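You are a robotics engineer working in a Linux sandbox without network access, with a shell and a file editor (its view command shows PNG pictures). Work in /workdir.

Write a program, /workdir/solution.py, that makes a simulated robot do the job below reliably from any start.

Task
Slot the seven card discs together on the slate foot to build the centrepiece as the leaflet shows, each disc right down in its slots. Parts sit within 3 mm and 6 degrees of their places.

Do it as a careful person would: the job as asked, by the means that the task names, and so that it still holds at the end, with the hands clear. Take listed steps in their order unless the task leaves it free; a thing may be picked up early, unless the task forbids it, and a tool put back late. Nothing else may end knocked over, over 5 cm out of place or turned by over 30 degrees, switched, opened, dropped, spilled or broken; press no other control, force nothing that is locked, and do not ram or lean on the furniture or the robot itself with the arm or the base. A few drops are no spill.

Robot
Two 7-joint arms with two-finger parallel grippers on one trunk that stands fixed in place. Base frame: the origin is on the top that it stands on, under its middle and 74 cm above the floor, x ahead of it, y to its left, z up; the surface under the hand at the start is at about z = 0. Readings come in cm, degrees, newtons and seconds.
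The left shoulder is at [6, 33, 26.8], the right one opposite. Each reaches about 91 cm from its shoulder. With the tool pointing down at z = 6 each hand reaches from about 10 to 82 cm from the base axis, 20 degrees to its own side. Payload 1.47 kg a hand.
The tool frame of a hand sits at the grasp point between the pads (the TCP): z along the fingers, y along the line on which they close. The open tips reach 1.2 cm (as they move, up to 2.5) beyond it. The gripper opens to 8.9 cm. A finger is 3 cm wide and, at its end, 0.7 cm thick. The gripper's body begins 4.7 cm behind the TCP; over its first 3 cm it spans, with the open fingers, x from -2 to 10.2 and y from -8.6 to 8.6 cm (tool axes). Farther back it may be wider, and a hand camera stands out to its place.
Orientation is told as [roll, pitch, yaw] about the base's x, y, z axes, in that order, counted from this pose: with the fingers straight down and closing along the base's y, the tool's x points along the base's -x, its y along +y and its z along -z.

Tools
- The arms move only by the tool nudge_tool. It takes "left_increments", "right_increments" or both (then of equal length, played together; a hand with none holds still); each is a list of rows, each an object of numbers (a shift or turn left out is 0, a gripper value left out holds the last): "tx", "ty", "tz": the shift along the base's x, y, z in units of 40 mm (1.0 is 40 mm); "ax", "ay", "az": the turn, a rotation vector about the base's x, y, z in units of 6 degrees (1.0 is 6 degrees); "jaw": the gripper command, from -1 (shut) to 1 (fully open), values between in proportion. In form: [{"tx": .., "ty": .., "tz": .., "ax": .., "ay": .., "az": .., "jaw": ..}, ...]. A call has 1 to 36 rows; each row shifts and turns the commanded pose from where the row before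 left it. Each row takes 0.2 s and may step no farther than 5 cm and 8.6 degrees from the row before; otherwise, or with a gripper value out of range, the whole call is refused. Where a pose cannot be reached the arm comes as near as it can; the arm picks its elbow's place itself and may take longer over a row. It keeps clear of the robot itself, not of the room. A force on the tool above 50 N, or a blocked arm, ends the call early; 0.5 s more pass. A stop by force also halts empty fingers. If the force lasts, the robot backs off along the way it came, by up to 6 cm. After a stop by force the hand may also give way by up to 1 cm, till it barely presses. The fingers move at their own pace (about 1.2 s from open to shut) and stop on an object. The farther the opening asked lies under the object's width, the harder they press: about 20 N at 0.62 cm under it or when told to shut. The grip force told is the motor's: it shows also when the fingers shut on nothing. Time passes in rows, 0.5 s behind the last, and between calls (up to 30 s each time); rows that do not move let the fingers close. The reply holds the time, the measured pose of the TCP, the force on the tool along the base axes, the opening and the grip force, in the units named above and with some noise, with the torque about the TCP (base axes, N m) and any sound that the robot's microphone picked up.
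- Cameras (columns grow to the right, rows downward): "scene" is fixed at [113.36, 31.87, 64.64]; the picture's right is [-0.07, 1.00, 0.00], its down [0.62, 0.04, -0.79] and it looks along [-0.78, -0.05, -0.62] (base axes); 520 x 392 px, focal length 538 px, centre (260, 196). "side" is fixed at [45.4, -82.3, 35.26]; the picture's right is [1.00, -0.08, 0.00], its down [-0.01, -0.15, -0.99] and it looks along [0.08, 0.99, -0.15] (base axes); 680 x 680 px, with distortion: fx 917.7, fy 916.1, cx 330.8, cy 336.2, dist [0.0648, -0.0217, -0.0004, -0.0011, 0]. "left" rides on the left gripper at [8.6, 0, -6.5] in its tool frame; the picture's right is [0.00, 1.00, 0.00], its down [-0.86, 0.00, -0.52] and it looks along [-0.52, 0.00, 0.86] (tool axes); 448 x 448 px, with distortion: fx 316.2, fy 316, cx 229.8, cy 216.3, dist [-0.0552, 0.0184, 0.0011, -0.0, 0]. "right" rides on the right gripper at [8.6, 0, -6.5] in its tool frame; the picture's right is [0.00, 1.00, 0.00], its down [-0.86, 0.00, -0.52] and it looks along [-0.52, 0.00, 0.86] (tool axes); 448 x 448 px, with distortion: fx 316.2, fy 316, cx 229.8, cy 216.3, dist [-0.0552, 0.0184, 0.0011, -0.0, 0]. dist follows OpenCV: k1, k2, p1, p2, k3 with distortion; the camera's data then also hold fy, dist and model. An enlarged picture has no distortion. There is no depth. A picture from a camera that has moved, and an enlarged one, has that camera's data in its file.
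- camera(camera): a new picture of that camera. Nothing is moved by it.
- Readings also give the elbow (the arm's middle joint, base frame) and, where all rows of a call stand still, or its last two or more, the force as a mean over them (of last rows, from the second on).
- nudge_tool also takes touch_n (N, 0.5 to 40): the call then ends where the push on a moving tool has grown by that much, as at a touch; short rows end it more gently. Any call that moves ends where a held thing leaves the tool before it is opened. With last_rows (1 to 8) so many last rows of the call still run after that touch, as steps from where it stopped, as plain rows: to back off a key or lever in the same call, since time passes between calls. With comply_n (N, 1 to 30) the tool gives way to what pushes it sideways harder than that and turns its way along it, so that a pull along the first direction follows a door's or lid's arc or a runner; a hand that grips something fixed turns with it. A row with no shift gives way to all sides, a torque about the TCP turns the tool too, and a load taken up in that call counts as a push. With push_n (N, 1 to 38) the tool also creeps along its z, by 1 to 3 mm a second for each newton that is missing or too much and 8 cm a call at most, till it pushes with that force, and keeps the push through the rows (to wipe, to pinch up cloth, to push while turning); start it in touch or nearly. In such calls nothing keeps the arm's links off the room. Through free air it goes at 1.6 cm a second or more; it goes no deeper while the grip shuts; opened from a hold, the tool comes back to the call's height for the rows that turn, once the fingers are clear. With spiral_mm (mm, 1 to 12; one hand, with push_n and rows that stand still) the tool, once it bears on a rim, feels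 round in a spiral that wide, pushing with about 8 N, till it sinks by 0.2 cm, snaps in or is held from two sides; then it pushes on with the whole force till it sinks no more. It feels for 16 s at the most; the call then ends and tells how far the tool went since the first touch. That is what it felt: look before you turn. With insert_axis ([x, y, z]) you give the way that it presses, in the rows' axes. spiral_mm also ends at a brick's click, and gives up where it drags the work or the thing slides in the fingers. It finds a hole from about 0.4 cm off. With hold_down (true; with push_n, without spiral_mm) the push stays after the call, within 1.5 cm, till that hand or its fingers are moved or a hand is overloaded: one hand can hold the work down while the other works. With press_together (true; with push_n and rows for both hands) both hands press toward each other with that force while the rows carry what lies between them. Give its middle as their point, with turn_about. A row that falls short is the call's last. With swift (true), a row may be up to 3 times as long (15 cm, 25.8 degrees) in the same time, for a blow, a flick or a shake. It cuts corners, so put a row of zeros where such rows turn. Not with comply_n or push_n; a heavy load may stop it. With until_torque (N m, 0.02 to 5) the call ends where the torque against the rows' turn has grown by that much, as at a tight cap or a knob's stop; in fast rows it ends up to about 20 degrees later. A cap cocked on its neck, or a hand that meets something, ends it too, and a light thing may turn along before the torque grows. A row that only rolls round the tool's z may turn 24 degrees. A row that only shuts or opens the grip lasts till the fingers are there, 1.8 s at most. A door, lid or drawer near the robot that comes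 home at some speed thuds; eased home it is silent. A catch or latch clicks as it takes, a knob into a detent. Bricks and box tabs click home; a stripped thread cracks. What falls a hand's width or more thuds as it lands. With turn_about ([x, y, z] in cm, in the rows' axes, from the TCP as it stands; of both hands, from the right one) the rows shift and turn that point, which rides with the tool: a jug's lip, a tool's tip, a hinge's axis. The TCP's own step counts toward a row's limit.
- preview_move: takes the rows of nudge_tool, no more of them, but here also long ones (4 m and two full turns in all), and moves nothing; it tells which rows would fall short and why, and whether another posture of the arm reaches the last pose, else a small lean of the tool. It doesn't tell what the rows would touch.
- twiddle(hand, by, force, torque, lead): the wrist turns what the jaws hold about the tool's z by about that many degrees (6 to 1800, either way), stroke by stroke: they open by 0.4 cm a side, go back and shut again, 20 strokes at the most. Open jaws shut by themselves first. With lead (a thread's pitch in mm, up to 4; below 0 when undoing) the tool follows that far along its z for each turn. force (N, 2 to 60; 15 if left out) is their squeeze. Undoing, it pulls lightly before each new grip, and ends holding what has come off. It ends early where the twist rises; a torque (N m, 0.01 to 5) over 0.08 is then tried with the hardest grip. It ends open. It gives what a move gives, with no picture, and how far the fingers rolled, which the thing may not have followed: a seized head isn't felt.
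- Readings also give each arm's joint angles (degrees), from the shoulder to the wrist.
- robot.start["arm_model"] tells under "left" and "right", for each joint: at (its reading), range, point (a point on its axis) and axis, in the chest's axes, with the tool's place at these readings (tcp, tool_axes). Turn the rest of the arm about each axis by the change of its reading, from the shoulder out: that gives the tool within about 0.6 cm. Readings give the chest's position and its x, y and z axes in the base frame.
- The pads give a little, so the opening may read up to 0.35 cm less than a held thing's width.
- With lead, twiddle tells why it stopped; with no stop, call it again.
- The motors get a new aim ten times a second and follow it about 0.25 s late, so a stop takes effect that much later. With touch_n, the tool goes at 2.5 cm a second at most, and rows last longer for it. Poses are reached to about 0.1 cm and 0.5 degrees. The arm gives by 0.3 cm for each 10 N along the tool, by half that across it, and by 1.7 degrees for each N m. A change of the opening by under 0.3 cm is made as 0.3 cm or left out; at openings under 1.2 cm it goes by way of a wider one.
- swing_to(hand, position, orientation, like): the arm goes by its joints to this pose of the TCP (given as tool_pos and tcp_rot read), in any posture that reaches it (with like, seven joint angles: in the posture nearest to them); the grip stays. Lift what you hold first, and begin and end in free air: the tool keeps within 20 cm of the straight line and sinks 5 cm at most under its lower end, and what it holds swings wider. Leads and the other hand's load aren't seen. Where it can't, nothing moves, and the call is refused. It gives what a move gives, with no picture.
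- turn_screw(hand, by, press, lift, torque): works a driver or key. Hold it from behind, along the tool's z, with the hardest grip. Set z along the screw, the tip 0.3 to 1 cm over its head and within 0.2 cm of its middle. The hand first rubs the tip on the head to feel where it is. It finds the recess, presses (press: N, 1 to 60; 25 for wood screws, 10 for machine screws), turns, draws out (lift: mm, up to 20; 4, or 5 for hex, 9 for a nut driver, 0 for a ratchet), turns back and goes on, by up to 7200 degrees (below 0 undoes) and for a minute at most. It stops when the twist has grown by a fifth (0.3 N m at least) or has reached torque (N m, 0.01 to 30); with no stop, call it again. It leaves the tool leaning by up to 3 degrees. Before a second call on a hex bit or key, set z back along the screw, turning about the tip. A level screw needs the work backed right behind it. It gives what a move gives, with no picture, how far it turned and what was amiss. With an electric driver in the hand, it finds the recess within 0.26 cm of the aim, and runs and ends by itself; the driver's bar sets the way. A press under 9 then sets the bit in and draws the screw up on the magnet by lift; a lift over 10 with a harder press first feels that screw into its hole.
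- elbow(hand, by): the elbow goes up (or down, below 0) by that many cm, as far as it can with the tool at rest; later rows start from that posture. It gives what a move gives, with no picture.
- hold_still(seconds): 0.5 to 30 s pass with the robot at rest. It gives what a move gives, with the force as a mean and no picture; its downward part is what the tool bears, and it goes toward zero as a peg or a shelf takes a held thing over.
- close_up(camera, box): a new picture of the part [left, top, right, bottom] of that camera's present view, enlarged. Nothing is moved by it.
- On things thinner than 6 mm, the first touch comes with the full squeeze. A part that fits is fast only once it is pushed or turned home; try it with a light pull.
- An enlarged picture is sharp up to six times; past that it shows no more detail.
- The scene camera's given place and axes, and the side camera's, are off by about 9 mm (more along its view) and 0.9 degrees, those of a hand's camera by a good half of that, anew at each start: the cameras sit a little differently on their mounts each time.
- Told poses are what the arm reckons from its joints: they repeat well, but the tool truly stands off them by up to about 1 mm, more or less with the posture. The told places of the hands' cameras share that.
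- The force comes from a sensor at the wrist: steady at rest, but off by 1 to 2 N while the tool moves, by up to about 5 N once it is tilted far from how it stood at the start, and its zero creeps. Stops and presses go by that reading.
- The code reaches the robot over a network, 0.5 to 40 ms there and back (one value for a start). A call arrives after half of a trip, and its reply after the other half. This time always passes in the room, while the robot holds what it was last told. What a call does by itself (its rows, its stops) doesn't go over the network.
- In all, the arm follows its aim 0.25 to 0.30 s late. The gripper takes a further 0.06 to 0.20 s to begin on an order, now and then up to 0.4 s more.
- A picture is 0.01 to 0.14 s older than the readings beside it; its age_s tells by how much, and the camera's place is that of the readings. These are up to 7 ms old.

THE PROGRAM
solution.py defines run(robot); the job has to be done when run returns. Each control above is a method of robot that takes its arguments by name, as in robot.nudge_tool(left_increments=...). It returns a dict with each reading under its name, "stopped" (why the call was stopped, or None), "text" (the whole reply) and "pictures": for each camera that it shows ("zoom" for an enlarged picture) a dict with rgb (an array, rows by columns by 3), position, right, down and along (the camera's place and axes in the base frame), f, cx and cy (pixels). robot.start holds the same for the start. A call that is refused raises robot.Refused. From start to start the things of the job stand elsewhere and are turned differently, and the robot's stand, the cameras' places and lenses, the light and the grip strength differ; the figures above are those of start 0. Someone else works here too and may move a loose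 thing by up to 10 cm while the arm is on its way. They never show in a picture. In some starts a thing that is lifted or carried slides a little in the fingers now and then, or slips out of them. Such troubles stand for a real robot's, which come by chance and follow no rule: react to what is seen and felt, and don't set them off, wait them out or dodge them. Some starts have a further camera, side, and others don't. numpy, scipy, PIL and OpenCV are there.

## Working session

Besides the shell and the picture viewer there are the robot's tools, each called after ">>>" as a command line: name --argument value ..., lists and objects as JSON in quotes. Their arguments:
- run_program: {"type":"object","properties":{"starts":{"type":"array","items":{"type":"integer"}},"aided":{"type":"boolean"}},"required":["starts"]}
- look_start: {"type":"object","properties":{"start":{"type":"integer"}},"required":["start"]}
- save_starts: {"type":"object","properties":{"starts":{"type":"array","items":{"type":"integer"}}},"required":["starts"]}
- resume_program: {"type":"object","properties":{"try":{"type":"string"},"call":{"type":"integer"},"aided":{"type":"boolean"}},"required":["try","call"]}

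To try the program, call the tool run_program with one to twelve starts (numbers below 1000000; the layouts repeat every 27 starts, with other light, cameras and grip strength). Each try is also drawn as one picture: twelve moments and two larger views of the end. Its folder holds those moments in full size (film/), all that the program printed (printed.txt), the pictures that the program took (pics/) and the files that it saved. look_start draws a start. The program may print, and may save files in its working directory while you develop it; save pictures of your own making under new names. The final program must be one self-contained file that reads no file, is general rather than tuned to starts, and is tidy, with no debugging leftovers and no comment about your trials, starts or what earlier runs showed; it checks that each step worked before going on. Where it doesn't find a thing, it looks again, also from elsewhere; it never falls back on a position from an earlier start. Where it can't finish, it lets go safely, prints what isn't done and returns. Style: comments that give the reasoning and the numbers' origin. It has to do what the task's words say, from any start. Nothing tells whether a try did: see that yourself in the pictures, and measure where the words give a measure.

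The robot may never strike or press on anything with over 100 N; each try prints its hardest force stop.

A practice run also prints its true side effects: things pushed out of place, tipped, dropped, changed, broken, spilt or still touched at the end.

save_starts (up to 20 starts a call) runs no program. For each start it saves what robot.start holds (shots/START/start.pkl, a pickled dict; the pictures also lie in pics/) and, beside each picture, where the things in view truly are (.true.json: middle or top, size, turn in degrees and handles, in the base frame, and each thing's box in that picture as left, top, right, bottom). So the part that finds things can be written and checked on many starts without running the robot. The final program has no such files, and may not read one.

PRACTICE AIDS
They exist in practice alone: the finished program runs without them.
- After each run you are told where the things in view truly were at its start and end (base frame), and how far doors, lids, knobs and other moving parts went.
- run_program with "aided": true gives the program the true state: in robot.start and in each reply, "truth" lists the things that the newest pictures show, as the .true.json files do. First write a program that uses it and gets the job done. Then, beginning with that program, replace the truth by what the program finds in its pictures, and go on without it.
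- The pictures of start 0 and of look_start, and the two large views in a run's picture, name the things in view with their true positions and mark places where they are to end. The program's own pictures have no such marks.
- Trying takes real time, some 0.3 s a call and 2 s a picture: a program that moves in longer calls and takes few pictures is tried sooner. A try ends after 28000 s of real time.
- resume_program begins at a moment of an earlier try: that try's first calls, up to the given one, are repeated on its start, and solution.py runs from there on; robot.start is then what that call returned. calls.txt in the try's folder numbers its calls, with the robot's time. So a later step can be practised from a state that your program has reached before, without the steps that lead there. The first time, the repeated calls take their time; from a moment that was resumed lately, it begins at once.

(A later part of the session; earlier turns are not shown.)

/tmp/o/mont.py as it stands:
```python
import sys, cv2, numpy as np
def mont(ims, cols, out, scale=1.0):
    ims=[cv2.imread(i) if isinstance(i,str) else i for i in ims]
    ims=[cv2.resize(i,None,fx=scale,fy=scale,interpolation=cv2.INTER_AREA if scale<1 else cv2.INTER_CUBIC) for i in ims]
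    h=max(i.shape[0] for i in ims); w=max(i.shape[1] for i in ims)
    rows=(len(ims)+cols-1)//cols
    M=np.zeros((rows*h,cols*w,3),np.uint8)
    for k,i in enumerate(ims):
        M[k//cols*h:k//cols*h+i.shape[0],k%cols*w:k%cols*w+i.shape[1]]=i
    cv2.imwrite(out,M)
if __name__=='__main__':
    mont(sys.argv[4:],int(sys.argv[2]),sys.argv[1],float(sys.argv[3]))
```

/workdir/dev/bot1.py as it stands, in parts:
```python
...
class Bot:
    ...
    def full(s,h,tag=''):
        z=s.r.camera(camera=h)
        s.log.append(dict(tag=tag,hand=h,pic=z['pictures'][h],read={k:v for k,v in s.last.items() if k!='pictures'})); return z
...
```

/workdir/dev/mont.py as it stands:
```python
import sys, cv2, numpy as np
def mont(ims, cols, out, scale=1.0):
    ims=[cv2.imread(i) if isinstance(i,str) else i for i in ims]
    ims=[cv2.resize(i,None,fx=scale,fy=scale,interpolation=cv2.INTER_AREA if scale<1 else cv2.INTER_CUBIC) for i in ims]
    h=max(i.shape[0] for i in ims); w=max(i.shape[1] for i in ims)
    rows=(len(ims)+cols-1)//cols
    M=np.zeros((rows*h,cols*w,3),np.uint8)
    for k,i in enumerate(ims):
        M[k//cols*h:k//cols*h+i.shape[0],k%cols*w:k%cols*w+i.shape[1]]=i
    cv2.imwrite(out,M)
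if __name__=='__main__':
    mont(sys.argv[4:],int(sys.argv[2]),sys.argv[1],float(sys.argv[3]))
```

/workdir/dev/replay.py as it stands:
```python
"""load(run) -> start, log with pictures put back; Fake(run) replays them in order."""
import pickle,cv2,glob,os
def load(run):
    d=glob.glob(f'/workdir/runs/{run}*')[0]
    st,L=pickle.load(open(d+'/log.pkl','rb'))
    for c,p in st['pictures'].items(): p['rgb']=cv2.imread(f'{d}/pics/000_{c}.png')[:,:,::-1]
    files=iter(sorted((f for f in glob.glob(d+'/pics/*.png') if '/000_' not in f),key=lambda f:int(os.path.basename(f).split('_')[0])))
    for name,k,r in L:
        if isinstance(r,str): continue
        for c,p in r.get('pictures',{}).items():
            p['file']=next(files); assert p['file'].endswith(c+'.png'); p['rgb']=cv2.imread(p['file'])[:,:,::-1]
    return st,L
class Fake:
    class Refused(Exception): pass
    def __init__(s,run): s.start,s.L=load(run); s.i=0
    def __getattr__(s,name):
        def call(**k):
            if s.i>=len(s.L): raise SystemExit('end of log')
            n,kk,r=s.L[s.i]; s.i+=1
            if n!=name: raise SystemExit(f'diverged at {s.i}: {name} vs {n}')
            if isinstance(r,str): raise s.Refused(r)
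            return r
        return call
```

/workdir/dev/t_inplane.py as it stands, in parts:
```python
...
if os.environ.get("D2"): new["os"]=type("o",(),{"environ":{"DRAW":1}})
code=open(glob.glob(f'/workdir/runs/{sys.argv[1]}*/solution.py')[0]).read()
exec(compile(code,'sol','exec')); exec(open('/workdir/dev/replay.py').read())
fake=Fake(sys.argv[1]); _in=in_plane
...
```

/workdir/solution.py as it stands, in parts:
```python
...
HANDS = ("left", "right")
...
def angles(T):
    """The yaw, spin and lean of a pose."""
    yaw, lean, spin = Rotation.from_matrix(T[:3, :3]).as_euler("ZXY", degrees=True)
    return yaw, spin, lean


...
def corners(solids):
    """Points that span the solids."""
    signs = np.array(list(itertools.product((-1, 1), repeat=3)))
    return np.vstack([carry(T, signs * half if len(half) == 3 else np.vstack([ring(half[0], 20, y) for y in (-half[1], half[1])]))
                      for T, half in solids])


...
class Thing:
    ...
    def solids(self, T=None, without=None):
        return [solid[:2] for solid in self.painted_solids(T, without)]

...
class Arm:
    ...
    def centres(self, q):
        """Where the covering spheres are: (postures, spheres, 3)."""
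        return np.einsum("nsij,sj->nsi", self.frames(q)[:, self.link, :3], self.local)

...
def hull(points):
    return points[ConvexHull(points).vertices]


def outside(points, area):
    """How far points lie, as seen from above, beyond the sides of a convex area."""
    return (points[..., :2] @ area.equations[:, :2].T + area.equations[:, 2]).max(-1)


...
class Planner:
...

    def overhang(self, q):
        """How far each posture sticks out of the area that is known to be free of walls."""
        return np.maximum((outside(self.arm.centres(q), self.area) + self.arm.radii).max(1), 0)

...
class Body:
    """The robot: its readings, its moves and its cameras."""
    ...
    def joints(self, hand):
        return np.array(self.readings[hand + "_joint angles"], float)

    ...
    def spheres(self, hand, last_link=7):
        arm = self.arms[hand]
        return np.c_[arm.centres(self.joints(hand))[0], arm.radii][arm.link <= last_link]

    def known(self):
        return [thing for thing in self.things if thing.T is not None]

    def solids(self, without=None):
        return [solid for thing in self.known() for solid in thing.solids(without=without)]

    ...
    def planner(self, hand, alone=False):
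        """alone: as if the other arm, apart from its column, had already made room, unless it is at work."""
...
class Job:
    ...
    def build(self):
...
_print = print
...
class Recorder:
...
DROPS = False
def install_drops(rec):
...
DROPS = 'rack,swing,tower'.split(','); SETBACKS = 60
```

```bash
cd /workdir && cat > dev/t_wall.py <<'E'
"""python3 dev/t_wall.py RUN call[,call] hand : plan view of the free area and the arm at those calls"""
import glob,sys,os
code=open(glob.glob(f'/workdir/runs/{sys.argv[1]}*/solution.py')[0]).read()
exec(compile(code,'sol','exec')); exec(open('/workdir/dev/replay.py').read())
fake=Fake(sys.argv[1]); calls=[int(c) for c in sys.argv[2].split(',')]; hand=sys.argv[3]
rec=Recorder(fake)
if DROPS: install_drops(rec)
job=Job(rec); body=job.body; _call=Body.call
def call(self,control,**k):
    try: return _call(self,control,**k)
    finally:
        if fake.i in calls:
            p=self.planner(hand); q=self.joints(hand); arm=self.arms[hand]
            c=arm.centres(q)[0]; o=outside(c,p.area)+arm.radii; i=o.argmax()
            e=p.area.equations[(c[i,:2]@p.area.equations[:,:2].T+p.area.equations[:,2]).argmax()]
            ot=outside(c,ConvexHull(self.table))+arm.radii
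            _print(fake.i,'overhang',o.max().round(1),'link',arm.link[i],c[i],'side',e,'beyond table',ot[i].round(1),'leaflet yaw',angles(job.leaflet.T)[0].round(1))
            n=job.leaflet.T[:2,1]; _print('   along leaflet y: arm',(c[:,:2]@n+arm.radii).max().round(1),'table',(self.table@n).max().round(1),'free',(self.free@n).max().round(1),'leaflet',(job.leaflet.T[:2,3]@n).round(1))
            im=np.full((700,700,3),255,np.uint8); px=lambda P:np.rint(np.c_[350-3*np.asarray(P)[...,1].ravel(),420-3*np.asarray(P)[...,0].ravel()]).astype(np.int32)
            cv2.fillPoly(im,[px(hull(self.table))],(200,200,120)); cv2.polylines(im,[px(p.area.points[p.area.vertices])],True,(0,150,0),2); cv2.polylines(im,[px(self.free)],True,(200,0,200),1)
            for t in self.known(): cv2.polylines(im,[px(hull(corners(t.solids())[:,:2]))],True,(0,0,0),1)
            for h in HANDS:
                for s in self.spheres(h): cv2.circle(im,tuple(px(s[None])[0].tolist()),int(3*s[3]),(0,0,255) if h==hand else (150,150,150),1)
            cv2.putText(im,f'{sys.argv[1]} {fake.i}',(5,20),0,0.7,(0,0,0),2); cv2.imwrite(f'/workdir/view/wall_{sys.argv[1]}_{fake.i}.png',im)
            if fake.i==calls[-1]: raise SystemExit
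Body.call=call
job.build()
E
(python3 dev/t_wall.py 028_start6 553,704 left 2>&1 | grep -v "^DEV\|^Setback" &  python3 dev/t_wall.py 028_start19 245 left 2>&1 | grep -v "^DEV\|^Setback"; wait); python3 dev/mont.py view/m.jpg 3 0.7 view/wall_028*
```

```text
245 overhang 3.7 link 4 [24.7  42.33 48.83] side [  0.38   0.92 -49.62] beyond table 3.7 leaflet yaw -47.5
   along leaflet y: arm 52.1 table 53.7 free 40.3 leaflet 26.1
553 overhang -1.7 link 4 [ 4.87 55.91 65.9 ] side [ -0.57   0.82 -49.51] beyond table -1.7 leaflet yaw 42.5
   along leaflet y: arm 42.4 table 44.3 free 33.0 leaflet 21.5
704 overhang -1.1 link 3 [-3.97 47.63 50.74] side [ -0.7    0.71 -42.76] beyond table -1.1 leaflet yaw 42.5
   along leaflet y: arm 42.8 table 44.8 free 33.0 leaflet 20.7
```

View /workdir/view/m.jpg

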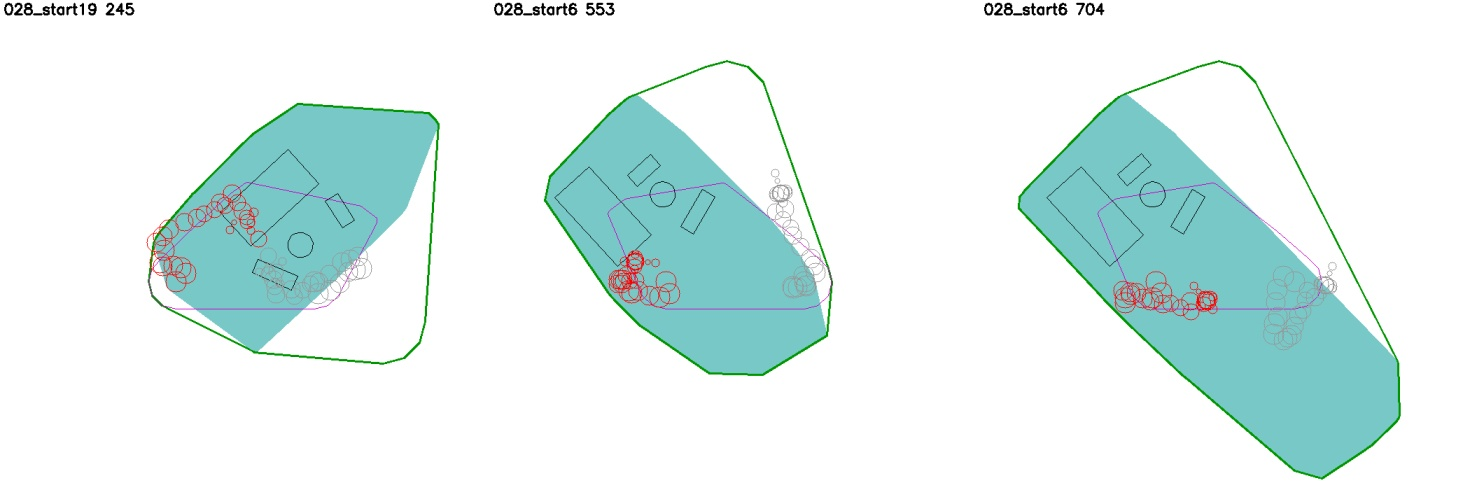

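```bash
cd /workdir && wc -l src/*.py && cat src/a_head.py src/b_shapes.py src/c_arm.py
```

```text
    94 src/a_head.py
   270 src/b_shapes.py
   127 src/c_arm.py
   200 src/d_fit.py
   165 src/e_plan.py
   291 src/f_body.py
   232 src/g_find.py
   109 src/h_measure.py
   172 src/i_holds.py
   680 src/j_job.py
  2340 total
"""Build the slotted-disc centrepiece on its slate foot.

Lengths are in cm, angles in degrees, poses are 4x4 matrices in the robot's base frame.
"""
import contextlib
import heapq
import itertools
import math
from collections import namedtuple

import cv2
import numpy as np
from scipy.optimize import least_squares, linear_sum_assignment
from scipy.spatial import ConvexHull
from scipy.spatial.distance import cdist
from scipy.spatial.transform import Rotation

HANDS = ("left", "right")
RANDOM = np.random.default_rng(0)


class Trouble(Exception):
    """A step that did not work out."""


class NoWay(Trouble):
    """An arm cannot get to where it is wanted."""


class Bump(Trouble):
    """An arm has met something where the way should have been clear."""


class Missing(Trouble):
    """A thing is not where it was last seen."""

    def __init__(self, thing):
        super().__init__(f"the {thing.name} is not where it was")
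        self.thing = thing


class Astray(Trouble):
    """A disc is neither in its rack, nor in the fingers, nor in its seat."""

    def __init__(self, disc, near, how):
        super().__init__(f"a {disc.colour} disc {how}")
        self.disc, self.near = disc, near


# ---------------------------------------------------------------- poses

def pose(x=0.0, y=0.0, z=0.0, yaw=0.0, spin=0.0, lean=0.0):
    """A shift, then turns about z (yaw), the new x (lean) and the new y (spin)."""
    T = np.eye(4)
    T[:3, :3] = Rotation.from_euler("ZXY", [yaw, lean, spin], degrees=True).as_matrix()
    T[:3, 3] = x, y, z
    return T


def angles(T):
    """The yaw, spin and lean of a pose."""
    yaw, lean, spin = Rotation.from_matrix(T[:3, :3]).as_euler("ZXY", degrees=True)
    return yaw, spin, lean


def twist(v):
    """The pose for a shift v[:3] and a rotation vector v[3:]."""
    T = np.eye(4)
    T[:3, :3] = cv2.Rodrigues(np.radians(np.asarray(v[3:], float)))[0]
    T[:3, 3] = v[:3]
    return T


def rotvec(R):
    return Rotation.from_matrix(R[:3, :3]).as_rotvec(degrees=True)


def inv(T):
    return np.linalg.inv(T)


def carry(T, points):
    return np.asarray(points, float) @ T[:3, :3].T + T[:3, 3]


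def unit(v):
    return v / np.maximum(np.linalg.norm(v, axis=-1, keepdims=True), 1e-12)


def wrap(angle, period=360.0):
    return (angle + period / 2) % period - period / 2


DOWN = np.diag([-1.0, 1.0, -1.0, 1.0])      # the tool's axes at roll = pitch = yaw = 0


# ---------------------------------------------------------------- the parts' shapes

# Sizes of the kit, measured in enlarged pictures.
RADIUS, THICK = 3.5, 0.25       # a disc; the foot's two brass fins are halves of one
HALF_SPAN = 2.0                 # a slot's distance from the disc's upright middle line
ROOTS = {HALF_SPAN: 1.8, 0.0: 2.2}      # how far from the disc's level middle line a slot ends, by its place
SLOT_HALF = 0.15
FLARE_HALF, FLARE_DEPTH = 0.30, 0.33
FOOT_RADIUS, FOOT_TOP = 6.0, 2.0
RACK_WIDTH, RACK_TOP, RACK_PITCH, RACK_END = 7.0, 1.6, 5.5, 2.0
RACK_DISC_Z = 4.2               # height of a disc's middle while it stands in a rack


class Plate:
    """An outline in the x-z plane, anticlockwise, made thick along y."""

    def __init__(self, outline, thick, spacing=0.12):
        self.half = thick / 2
        a = np.array(outline, float)
        step = np.roll(a, -1, 0) - a
        ahead = np.insert(unit(step), 1, 0, axis=1)
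        across = np.array([0.0, 1.0, 0.0])
        outward = np.cross(across, ahead)
        edges = []              # point, direction, the two faces that meet there, whether they form a corner
        for i, (x, z) in enumerate(a):
            count = max(1, round(math.hypot(*step[i]) / spacing))
            for s, side in itertools.product((np.arange(count) + 0.5) / count, (-1, 1)):
                point = x + s * step[i, 0], side * self.half, z + s * step[i, 1]
                edges.append((point, ahead[i], side * across, outward[i], True))
            count = max(2, round(thick / spacing))
            for s in (np.arange(count) + 1.0) / (count + 1) - 0.5:
                edges.append(((x, s * thick, z), across, outward[i - 1], outward[i], outward[i - 1] @ outward[i] < 0.9))
        self.points, self.directions, self.face_a, self.face_b, self.sharp = (np.array(e) for e in zip(*edges))
        self.low, self.high = np.insert(a.min(0), 1, -self.half), np.insert(a.max(0), 1, self.half)
        self.cell = np.ptp(a, axis=0).max() / 700
        self.solid = np.zeros((702, 702), np.uint8)
        cv2.fillPoly(self.solid, [np.rint((a - a.min(0)) / self.cell).astype(np.int32)], 1)
        self.solid = cv2.erode(self.solid, np.ones((3, 3)))

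    def hides(self, eye, points):
        """Which points lie behind this plate as seen from the eye (all in the plate's frame)."""
        ray = points - eye
        ray[np.abs(ray) < 1e-9] = 1e-9
        ends = (self.low + 0.005 - eye) / ray, (self.high - 0.005 - eye) / ray
        enter = np.maximum(np.minimum(*ends).max(1), 0)
        leave = np.minimum(np.maximum(*ends).min(1), 1 - 0.03 / np.linalg.norm(ray, axis=1))
        hidden = enter < leave
        t = np.linspace(enter[hidden], leave[hidden], 9)
        at = np.rint((eye + t[..., None] * ray[hidden] - self.low) / self.cell).astype(int)
        hidden[hidden] = self.solid[at[..., 2], at[..., 0]].any(0)
        return hidden

    def showing(self, eye):
        """Which edge points lie on an outline or on a corner that faces the eye."""
        a, b = (np.sum((eye - self.points) * face, 1) > 0 for face in (self.face_a, self.face_b))
        return (a != b) | (a & self.sharp)


def rim(x):
    """Height of a disc's rim above its middle at x."""
    return math.sqrt(RADIUS ** 2 - x * x)


def half_outline(slots):
    """The upper half of a disc, from right to left, with a flared slot at each x in slots."""
    def arc(x0, x1):
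        a0, a1 = math.acos(x0 / RADIUS), math.acos(x1 / RADIUS)
        return [(RADIUS * math.cos(a), RADIUS * math.sin(a)) for a in np.linspace(a0, a1, 2 + int((a1 - a0) / 0.04))]

    points, start = [], RADIUS
    for x in sorted(slots, reverse=True):
        neck = rim(x) - FLARE_DEPTH
        walls = []
        for side in (1, -1):
            wall = [(x + side * SLOT_HALF, ROOTS[abs(x)]), (x + side * SLOT_HALF, neck)]
            # The flare widens until it meets the rim, or else goes on straight up to it.
            flare = np.linspace(wall[1], (x + side * FLARE_HALF, rim(x)), 60)
            end_x, end_z = flare[np.hypot(*flare.T) < RADIUS][-1]
            if rim(end_x) - end_z > 0.02:
                wall.append((end_x, end_z))
            walls.append(wall + [(end_x, rim(end_x))])
        points += arc(start, walls[0][-1][0])[:-1] + walls[0][::-1] + walls[1][:-1]
        start = walls[1][-1][0]
    return points + arc(start, -RADIUS)


def disc_plate(top_slots):
    lower = [(-x, -z) for x, z in half_outline((-HALF_SPAN, HALF_SPAN))]
    return Plate(half_outline(top_slots)[:-1] + lower[:-1], THICK)


def box_plate(x0, x1, z0, z1, thick, spacing=0.3):
    return Plate([(x0, z0), (x1, z0), (x1, z1), (x0, z1)], thick, spacing)


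def round_plate(radius, thick, spacing):
    a = np.linspace(0, 2 * math.pi, round(2 * math.pi * radius / spacing), endpoint=False)
    return Plate(radius * np.c_[np.cos(a), np.sin(a)], thick, spacing)


PAIR = (-HALF_SPAN, HALF_SPAN)
DISC = {"pink": disc_plate(PAIR), "grey": disc_plate(PAIR), "green": disc_plate((0.0,)), "gold": disc_plate(())}
FIN = Plate(half_outline(PAIR), THICK)
BLANK = round_plate(RADIUS, THICK, 0.14)        # a disc without slots, for when its spin is not known
SLATE = round_plate(FOOT_RADIUS, FOOT_TOP, 0.6)

LEVELS = ("pink", "pink", "grey", "grey", "green", "green", "gold")      # the leaflet's order
LEAFLET_WIDTH, LEAFLET_TOP = 42.0, 26.5
LEAFLET_FRONT, LEAFLET_RIDGE, LEAFLET_BACK = -9.65, 3.75, 9.65          # along its y; it faces -y


def seats():
    """Where the discs belong, in the foot's frame: each level across the last, root on root."""
    found, z = [], FOOT_TOP
    for level in range(3):
        z += 2 * ROOTS[HALF_SPAN]
        found += [pose(z=z, yaw=90 * (level + 1)) @ pose(y=side) for side in PAIR]
    return found + [pose(z=z + ROOTS[0] + ROOTS[HALF_SPAN])]


def symmetries(colour):
    """The turns that leave a disc as it was; pink and grey ones are slotted alike above and below."""
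    flips = [pose(), pose(yaw=180)]
    return flips + [flip @ pose(spin=180) for flip in flips if colour in ("pink", "grey")]


# A solid is a pose with half sizes: three for a box, or radius and half thickness for a cylinder along y.
DISC_SOLID = (RADIUS, THICK / 2)


def distance(points, solids):
    """How far points lie from the nearest solid; below 0 inside one."""
    found = np.full(points.shape[:-1], np.inf)
    for T, half in solids:
        offsets = np.abs((points - T[:3, 3]) @ T[:3, :3])
        if len(half) == 2:
            offsets = np.stack([np.hypot(offsets[..., 0], offsets[..., 2]), offsets[..., 1]], axis=-1)
        beyond = offsets - half
        found = np.minimum(found, np.linalg.norm(np.maximum(beyond, 0), axis=-1) + np.minimum(beyond.max(-1), 0))
    return found


def ring(radius, count, y=0.0):
    """Points on a circle about y."""
    a = np.arange(count) * 2 * math.pi / count
    return np.c_[radius * np.sin(a), np.full(count, y), radius * np.cos(a)]


def corners(solids):
    """Points that span the solids."""
    signs = np.array(list(itertools.product((-1, 1), repeat=3)))
    return np.vstack([carry(T, signs * half if len(half) == 3 else np.vstack([ring(half[0], 20, y) for y in (-half[1], half[1])]))
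                      for T, half in solids])


class Part:
    """A plate that belongs to a thing."""

    def __init__(self, plate, place, colour=None):
        self.plate, self.place, self.colour = plate, place, colour


class Thing:
    """Something that stands on the table; T is its pose, or None while that is not known."""

    def __init__(self, name, parts, bodies=(), screens=()):
        self.name, self.parts, self.T = name, parts, None
        self.bodies = bodies        # (place, half sizes, paint) of the solids that are no discs
        self.screens = screens      # parts that hide others, but whose own edges are too faint to go by

    def laid_out(self, T=None):
        return [(part.plate, (self.T if T is None else T) @ part.place) for part in self.parts]

    def plates(self, without=None):
        return [(part.plate, self.T @ part.place) for part in (*self.parts, *self.screens) if part is not without]

    def discs(self):
        return [part for part in self.parts if part.colour]

    def painted_solids(self, T=None, without=None):
        own = [*self.bodies, *((disc.place, DISC_SOLID, disc.colour) for disc in self.discs() if disc is not without)]
        return [((self.T if T is None else T) @ place, half, paint) for place, half, paint in own]

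    def solids(self, T=None, without=None):
        return [solid[:2] for solid in self.painted_solids(T, without)]

    def outline(self):
        """Boxes round the parts whose edges are fitted."""
        return [(T @ pose(*(plate.high + plate.low) / 2), (plate.high - plate.low) / 2) for plate, T in self.laid_out()]

    def top(self):
        return corners(self.solids())[:, 2].max()

    def ledges(self):
        """Poses along its low edges that a disc can lean on, with x pointing outwards."""
        return []


class Tower(Thing):
    """The foot and the discs that are on it so far."""

    least_support = 0.55        # the share of its edges that a picture has to show if it is there

    def __init__(self):
        fins = [Part(FIN, pose(y=side, z=FOOT_TOP)) for side in PAIR]
        slate = Part(SLATE, pose(z=FOOT_TOP / 2, lean=90))
        bodies = [(fin.place, DISC_SOLID, "brass") for fin in fins] + [(slate.place, (FOOT_RADIUS, FOOT_TOP / 2), "slate")]
        super().__init__("foot", fins, bodies, [slate])

    def ledges(self):
        return [self.T @ pose(yaw=yaw) @ pose(FOOT_RADIUS, 0, FOOT_TOP) for yaw in range(0, 360, 20)]

    def free_seats(self):
        """The empty seats of the lowest level that has any."""
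        empty = [seat for seat in seats() if all(np.linalg.norm((seat - part.place)[:3, 3]) > 1 for part in self.parts)]
        return [seat for seat in empty if seat[2, 3] < empty[0][2, 3] + 1]

    def bearers(self, seat):
        """The two parts that a seat rests on."""
        return [part for part in self.parts if part.place[2, 3] < seat[2, 3] - 1][-2:]


class Rack(Thing):
    """A board with a row of grooves, along its y, for the discs."""

    least_support = 0.4         # the board's own edges are faint

    def __init__(self, count):
        self.length = RACK_PITCH * (count - 1) + 2 * RACK_END
        board = Part(box_plate(-RACK_WIDTH / 2, RACK_WIDTH / 2, 0, RACK_TOP, self.length), pose())
        # Until their colours are known the discs are taken as plain ones.
        discs = [Part(DISC["gold"], pose(y=RACK_PITCH * (i - (count - 1) / 2), z=RACK_DISC_Z), "gold") for i in range(count)]
        super().__init__(f"rack for {count}", [board] + discs,
                         [(pose(z=RACK_TOP / 2), (RACK_WIDTH / 2, self.length / 2, RACK_TOP / 2), "wood")])

    def ledges(self):
        span = self.length / 2 - RACK_END - RACK_PITCH / 2
        half = [pose(RACK_WIDTH / 2, y, RACK_TOP) for y in np.arange(-span, span + 1, RACK_PITCH / 2)]
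        half.append(pose(0, self.length / 2, RACK_TOP, 90))
        return [self.T @ pose(yaw=yaw) @ ledge for yaw in (0, 180) for ledge in half]


class Leaflet(Thing):
    """A card folded like a tent."""

    def __init__(self):
        side = [(LEAFLET_FRONT, 0), (LEAFLET_BACK, 0), (LEAFLET_RIDGE, LEAFLET_TOP)]
        # Two panels, each taken 2 cm thicker and larger than it is, as its place is only known roughly.
        panels = [(pose(y=(foot + LEAFLET_RIDGE) / 2, z=LEAFLET_TOP / 2,
                        lean=math.degrees(math.atan2(foot - LEAFLET_RIDGE, LEAFLET_TOP))),
                   (LEAFLET_WIDTH / 2 + 1, 1, math.hypot(foot - LEAFLET_RIDGE, LEAFLET_TOP) / 2 + 1), "paper")
                  for foot in (LEAFLET_FRONT, LEAFLET_BACK)]
        super().__init__("leaflet", [Part(Plate(side, LEAFLET_WIDTH, 1.0), pose(yaw=90))], panels)


class Stray(Thing):
    """A disc that has got loose; it may lie, lean or stand anyhow."""

    def __init__(self, disc, near, T=None):
        disc.place = pose()
        super().__init__(f"loose {disc.colour} disc", [disc])
        self.near, self.T = near, T     # near: where it was last known to be


def seated(disc, offset):
    """Whether a disc's pose in a seat's frame is within the task's 3 mm and 6 degrees, less what pictures may be off."""
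    turned = min(np.linalg.norm(rotvec(offset @ same)) for same in symmetries(disc.colour))
    return np.linalg.norm(offset[:3, 3]) < 0.25 and turned < 5


# ---------------------------------------------------------------- the arms' geometry

def balls(a, b, radius, count):
    """Spheres (x, y, z, radius) strung from a to b."""
    return [(*p, radius) for p in np.linspace(a, b, count)]


# Points on the seven joint axes and the TCP, from the shoulder, with all joints at zero
# (robot.start["arm_model"] turned back to zero).  Joints 1, 3, 5, 7 then turn about z and
# the others about y; the left arm is the right one's mirror image.
JOINTS = np.array([[0, 0, 0], [0, 0, 0], [0, 0, 29.3], [5.25, 0, 29.3],
                   [-2.5, 0, 63.55], [-2.5, 0, 63.55], [-10.1, 0, 73.25]])
TCP_AT_ZERO = pose(-10.1, 0, 88.24, yaw=180)
# Spheres that cover the column and links 1 to 6 in that posture, sized from side views.
LINK_BALLS = [balls((0, 0, -24), (0, 0, -11), 5.0, 4),
              balls((0, 0, -6), (0, 0, 0), 5.2, 2),
              balls((0, 6, 0), (0, 6, 7), 5.2, 2) + balls((0, 4, 13), (0, 0, 19), 4.8, 2),
              balls((0, 0, 23), (5.25, 0, 29.3), 5.0, 2),
              balls((5.25, -6, 29.3), (1, -5.5, 37), 4.8, 3) + balls((-2.5, -2, 44), (-2.5, 0, 50), 4.5, 2),
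              balls((-2.5, 0, 54), (-2.5, 5, 63.5), 4.3, 3),
              balls((-2.5, 0, 63.5), (-10.1, 0, 63.5), 4.5, 2) + [(-10.1, 0, 69, 4.3)]]
# The same in the tool's frame: gripper body, camera and its stalk, and the box opposite.
PALM_BALLS = (balls((0, -2, -9), (0, 2, -9), 3.8, 2) + [(0, 0, -14, 4.5)]
              + [(9.7, 0, -7.6, 2.3), (6, 0, -10.5, 1.5), (-4.7, 0, -11, 2.5)])
LOAD_BALL = (0, 0, 3.0, 4.2)      # the fingers and a disc, even one that has slid down by 1
# The trunk between the arms, in the base frame: socket, bracket and the mast leaning back.
TRUNK_BALLS = np.array([(0, 0, 3, 5), (0, 0, 8, 4.5), (5.3, 0, 11.3, 2.8), (-5, 0, 12, 4.5)]
                       + balls((-1, 0, 14), (-16, 0, 80), 2.5, 14))
FULL_OPENING = 8.9


def tip_reach(opening):
    """How far the fingertips lie beyond the TCP: on their 5.5 cm links they go from 1.2 (open) to 2.5."""
    return 1.2 + math.sqrt(5.5 ** 2 - (3.55 - (FULL_OPENING - opening) / 2) ** 2) - 4.2


def hand_balls(opening):
    """Spheres that cover a hand closely, for work between the discs: tips, pads, finger roots, links and palm."""
    tip, pad = tip_reach(opening), opening / 2
    finger = [(x, pad + radius, tip - back, radius)
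              for radius, backs, count in ((0.4, (0.4, 1.0), 5), (0.85, (1.9, 2.8), 3), (1.4, (4.4,), 2))
              for back in backs for x in np.linspace(-1, 1, count) * max(1.55 - radius, 0.5)]
    finger += balls((0, pad + 2.4, tip - 6.1), (0, 3.5, -9), 2.0, 3)[:2]
    return np.array(finger + [(x, -y, z, radius) for x, y, z, radius in finger] + PALM_BALLS)


def turn(axis, degrees):
    """Rotation matrices about x, y or z (axis 0, 1, 2) for an array of angles."""
    K = np.cross(np.eye(3), np.eye(3)[axis])
    a = np.radians(degrees)[..., None, None]
    return np.eye(3) + np.sin(a) * K + (1 - np.cos(a)) * (K @ K)


class Arm:
    """Forward and inverse kinematics of one arm, for many postures at once."""

    def __init__(self, model, chest):
        self.low, self.high = np.array(model["range"]).T
        self.shoulder = np.add(chest, model["point"][0])
        self.mirror = np.sign(model["axis"][0][2])
        self.signs = np.where(np.arange(7) % 2, 1.0, self.mirror)
        self.cover(FULL_OPENING)

    def cover(self, opening):
        """Lay out the spheres for this opening; the last one takes in the fingers and a disc in them."""
        knuckle = opening / 2 + 2.6
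        links = LINK_BALLS + [PALM_BALLS + balls((0, -knuckle, -4.7), (0, knuckle, -4.7), 2.2, 2) + [LOAD_BALL]]
        self.link = np.array([i for i, link in enumerate(links) for _ in link])
        self.local = np.array([(x, y * self.mirror, z, 1) for link in links for x, y, z, _ in link])
        self.radii = np.array([ball[3] for link in links for ball in link])

    def frames(self, q):
        """Poses of the column, links 1 to 6 and the tool: (postures, 8, 4, 4)."""
        q = np.atleast_2d(q) * self.signs
        T = np.tile(pose(*self.shoulder), (len(q), 8, 1, 1))
        for i in range(7):
            step = np.tile(np.eye(4), (len(q), 1, 1))
            step[:, :3, :3] = turn(1 if i % 2 else 2, q[:, i])
            step[:, :3, 3] = JOINTS[i] - step[:, :3, :3] @ JOINTS[i]
            T[:, i + 1] = T[:, i] @ step
        T[:, 7] = T[:, 7] @ TCP_AT_ZERO
        return T

    def tool(self, q):
        return self.frames(q)[0, 7]

    def centres(self, q):
        """Where the covering spheres are: (postures, spheres, 3)."""
        return np.einsum("nsij,sj->nsi", self.frames(q)[:, self.link, :3], self.local)

    def postures(self, T):
        """All postures that put the tool at T, with joint 7 as the free parameter."""
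        q7 = np.arange(-170.0, 170.0, 0.5)
        R6 = (T @ inv(TCP_AT_ZERO))[:3, :3] @ turn(2, -q7)
        wrist = T[:3, 3] - self.shoulder - R6 @ (TCP_AT_ZERO[:3, 3] - JOINTS[4])
        upper, fore = JOINTS[3], JOINTS[4] - JOINTS[3]
        with np.errstate(invalid="ignore"):
            # The wrist's distance from the shoulder fixes the elbow's bend.
            cos = (np.sum(wrist ** 2, 1) - upper @ upper - fore @ fore) / (2 * math.hypot(*upper) * math.hypot(*fore))
            q4 = np.degrees(np.arccos(cos) + math.atan2(upper[0], upper[2]) - math.atan2(fore[0], fore[2]))
            # The line from shoulder to wrist, seen from link 4 and from link 6, gives joints 5 and 6.
            v = turn(1, -q4) @ upper + fore
            w = np.einsum("nji,nj->ni", R6, wrist)
            bend = np.degrees(np.arcsin(-w[:, 1] / v[:, 0]))
        found = []
        for q5 in (bend, wrap(180 - bend)):
            q6 = wrap(np.degrees(np.arctan2(np.cos(np.radians(q5)) * v[:, 0], v[:, 2]) - np.arctan2(w[:, 0], w[:, 2])))
            R3 = R6 @ turn(1, -q6) @ turn(2, -q5) @ turn(1, -q4)
            for s in (1, -1):
                q1 = np.degrees(np.arctan2(s * R3[:, 1, 2], s * R3[:, 0, 2]))
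                q2 = s * np.degrees(np.arccos(np.clip(R3[:, 2, 2], -1, 1)))
                q3 = np.degrees(np.arctan2(s * R3[:, 2, 1], -s * R3[:, 2, 0]))
                found.append(np.c_[q1, q2, q3, q4, q5, q6, q7] * self.signs)
        q = np.vstack(found)
        return q[np.all((q > self.low + 3) & (q < self.high - 3), axis=1)]

    def strain(self, q):
        """How awkward postures are: twisted out of the upright plane, stretched, or near a joint's stop.

        A hand that is folded back meets the forearm from about -50 degrees of joint 6 on.
        """
        twisted = np.abs(q[:, 2]) / 15 + np.abs(wrap(q[:, 4], 180)) / 15 + 3 * (np.abs(q[:, 4]) > 90)
        stretched = np.maximum(50 - q[:, 3], 0) ** 2 / 150 + np.maximum(-15 - q[:, 5], 0) ** 2 / 15
        cramped = np.sum(np.maximum(30 - np.minimum(q - self.low, self.high - q), 0) ** 2, 1) / 150
        return twisted + stretched + cramped + np.maximum(np.abs(q[:, 6]) - 90, 0) ** 2 / 1000
```

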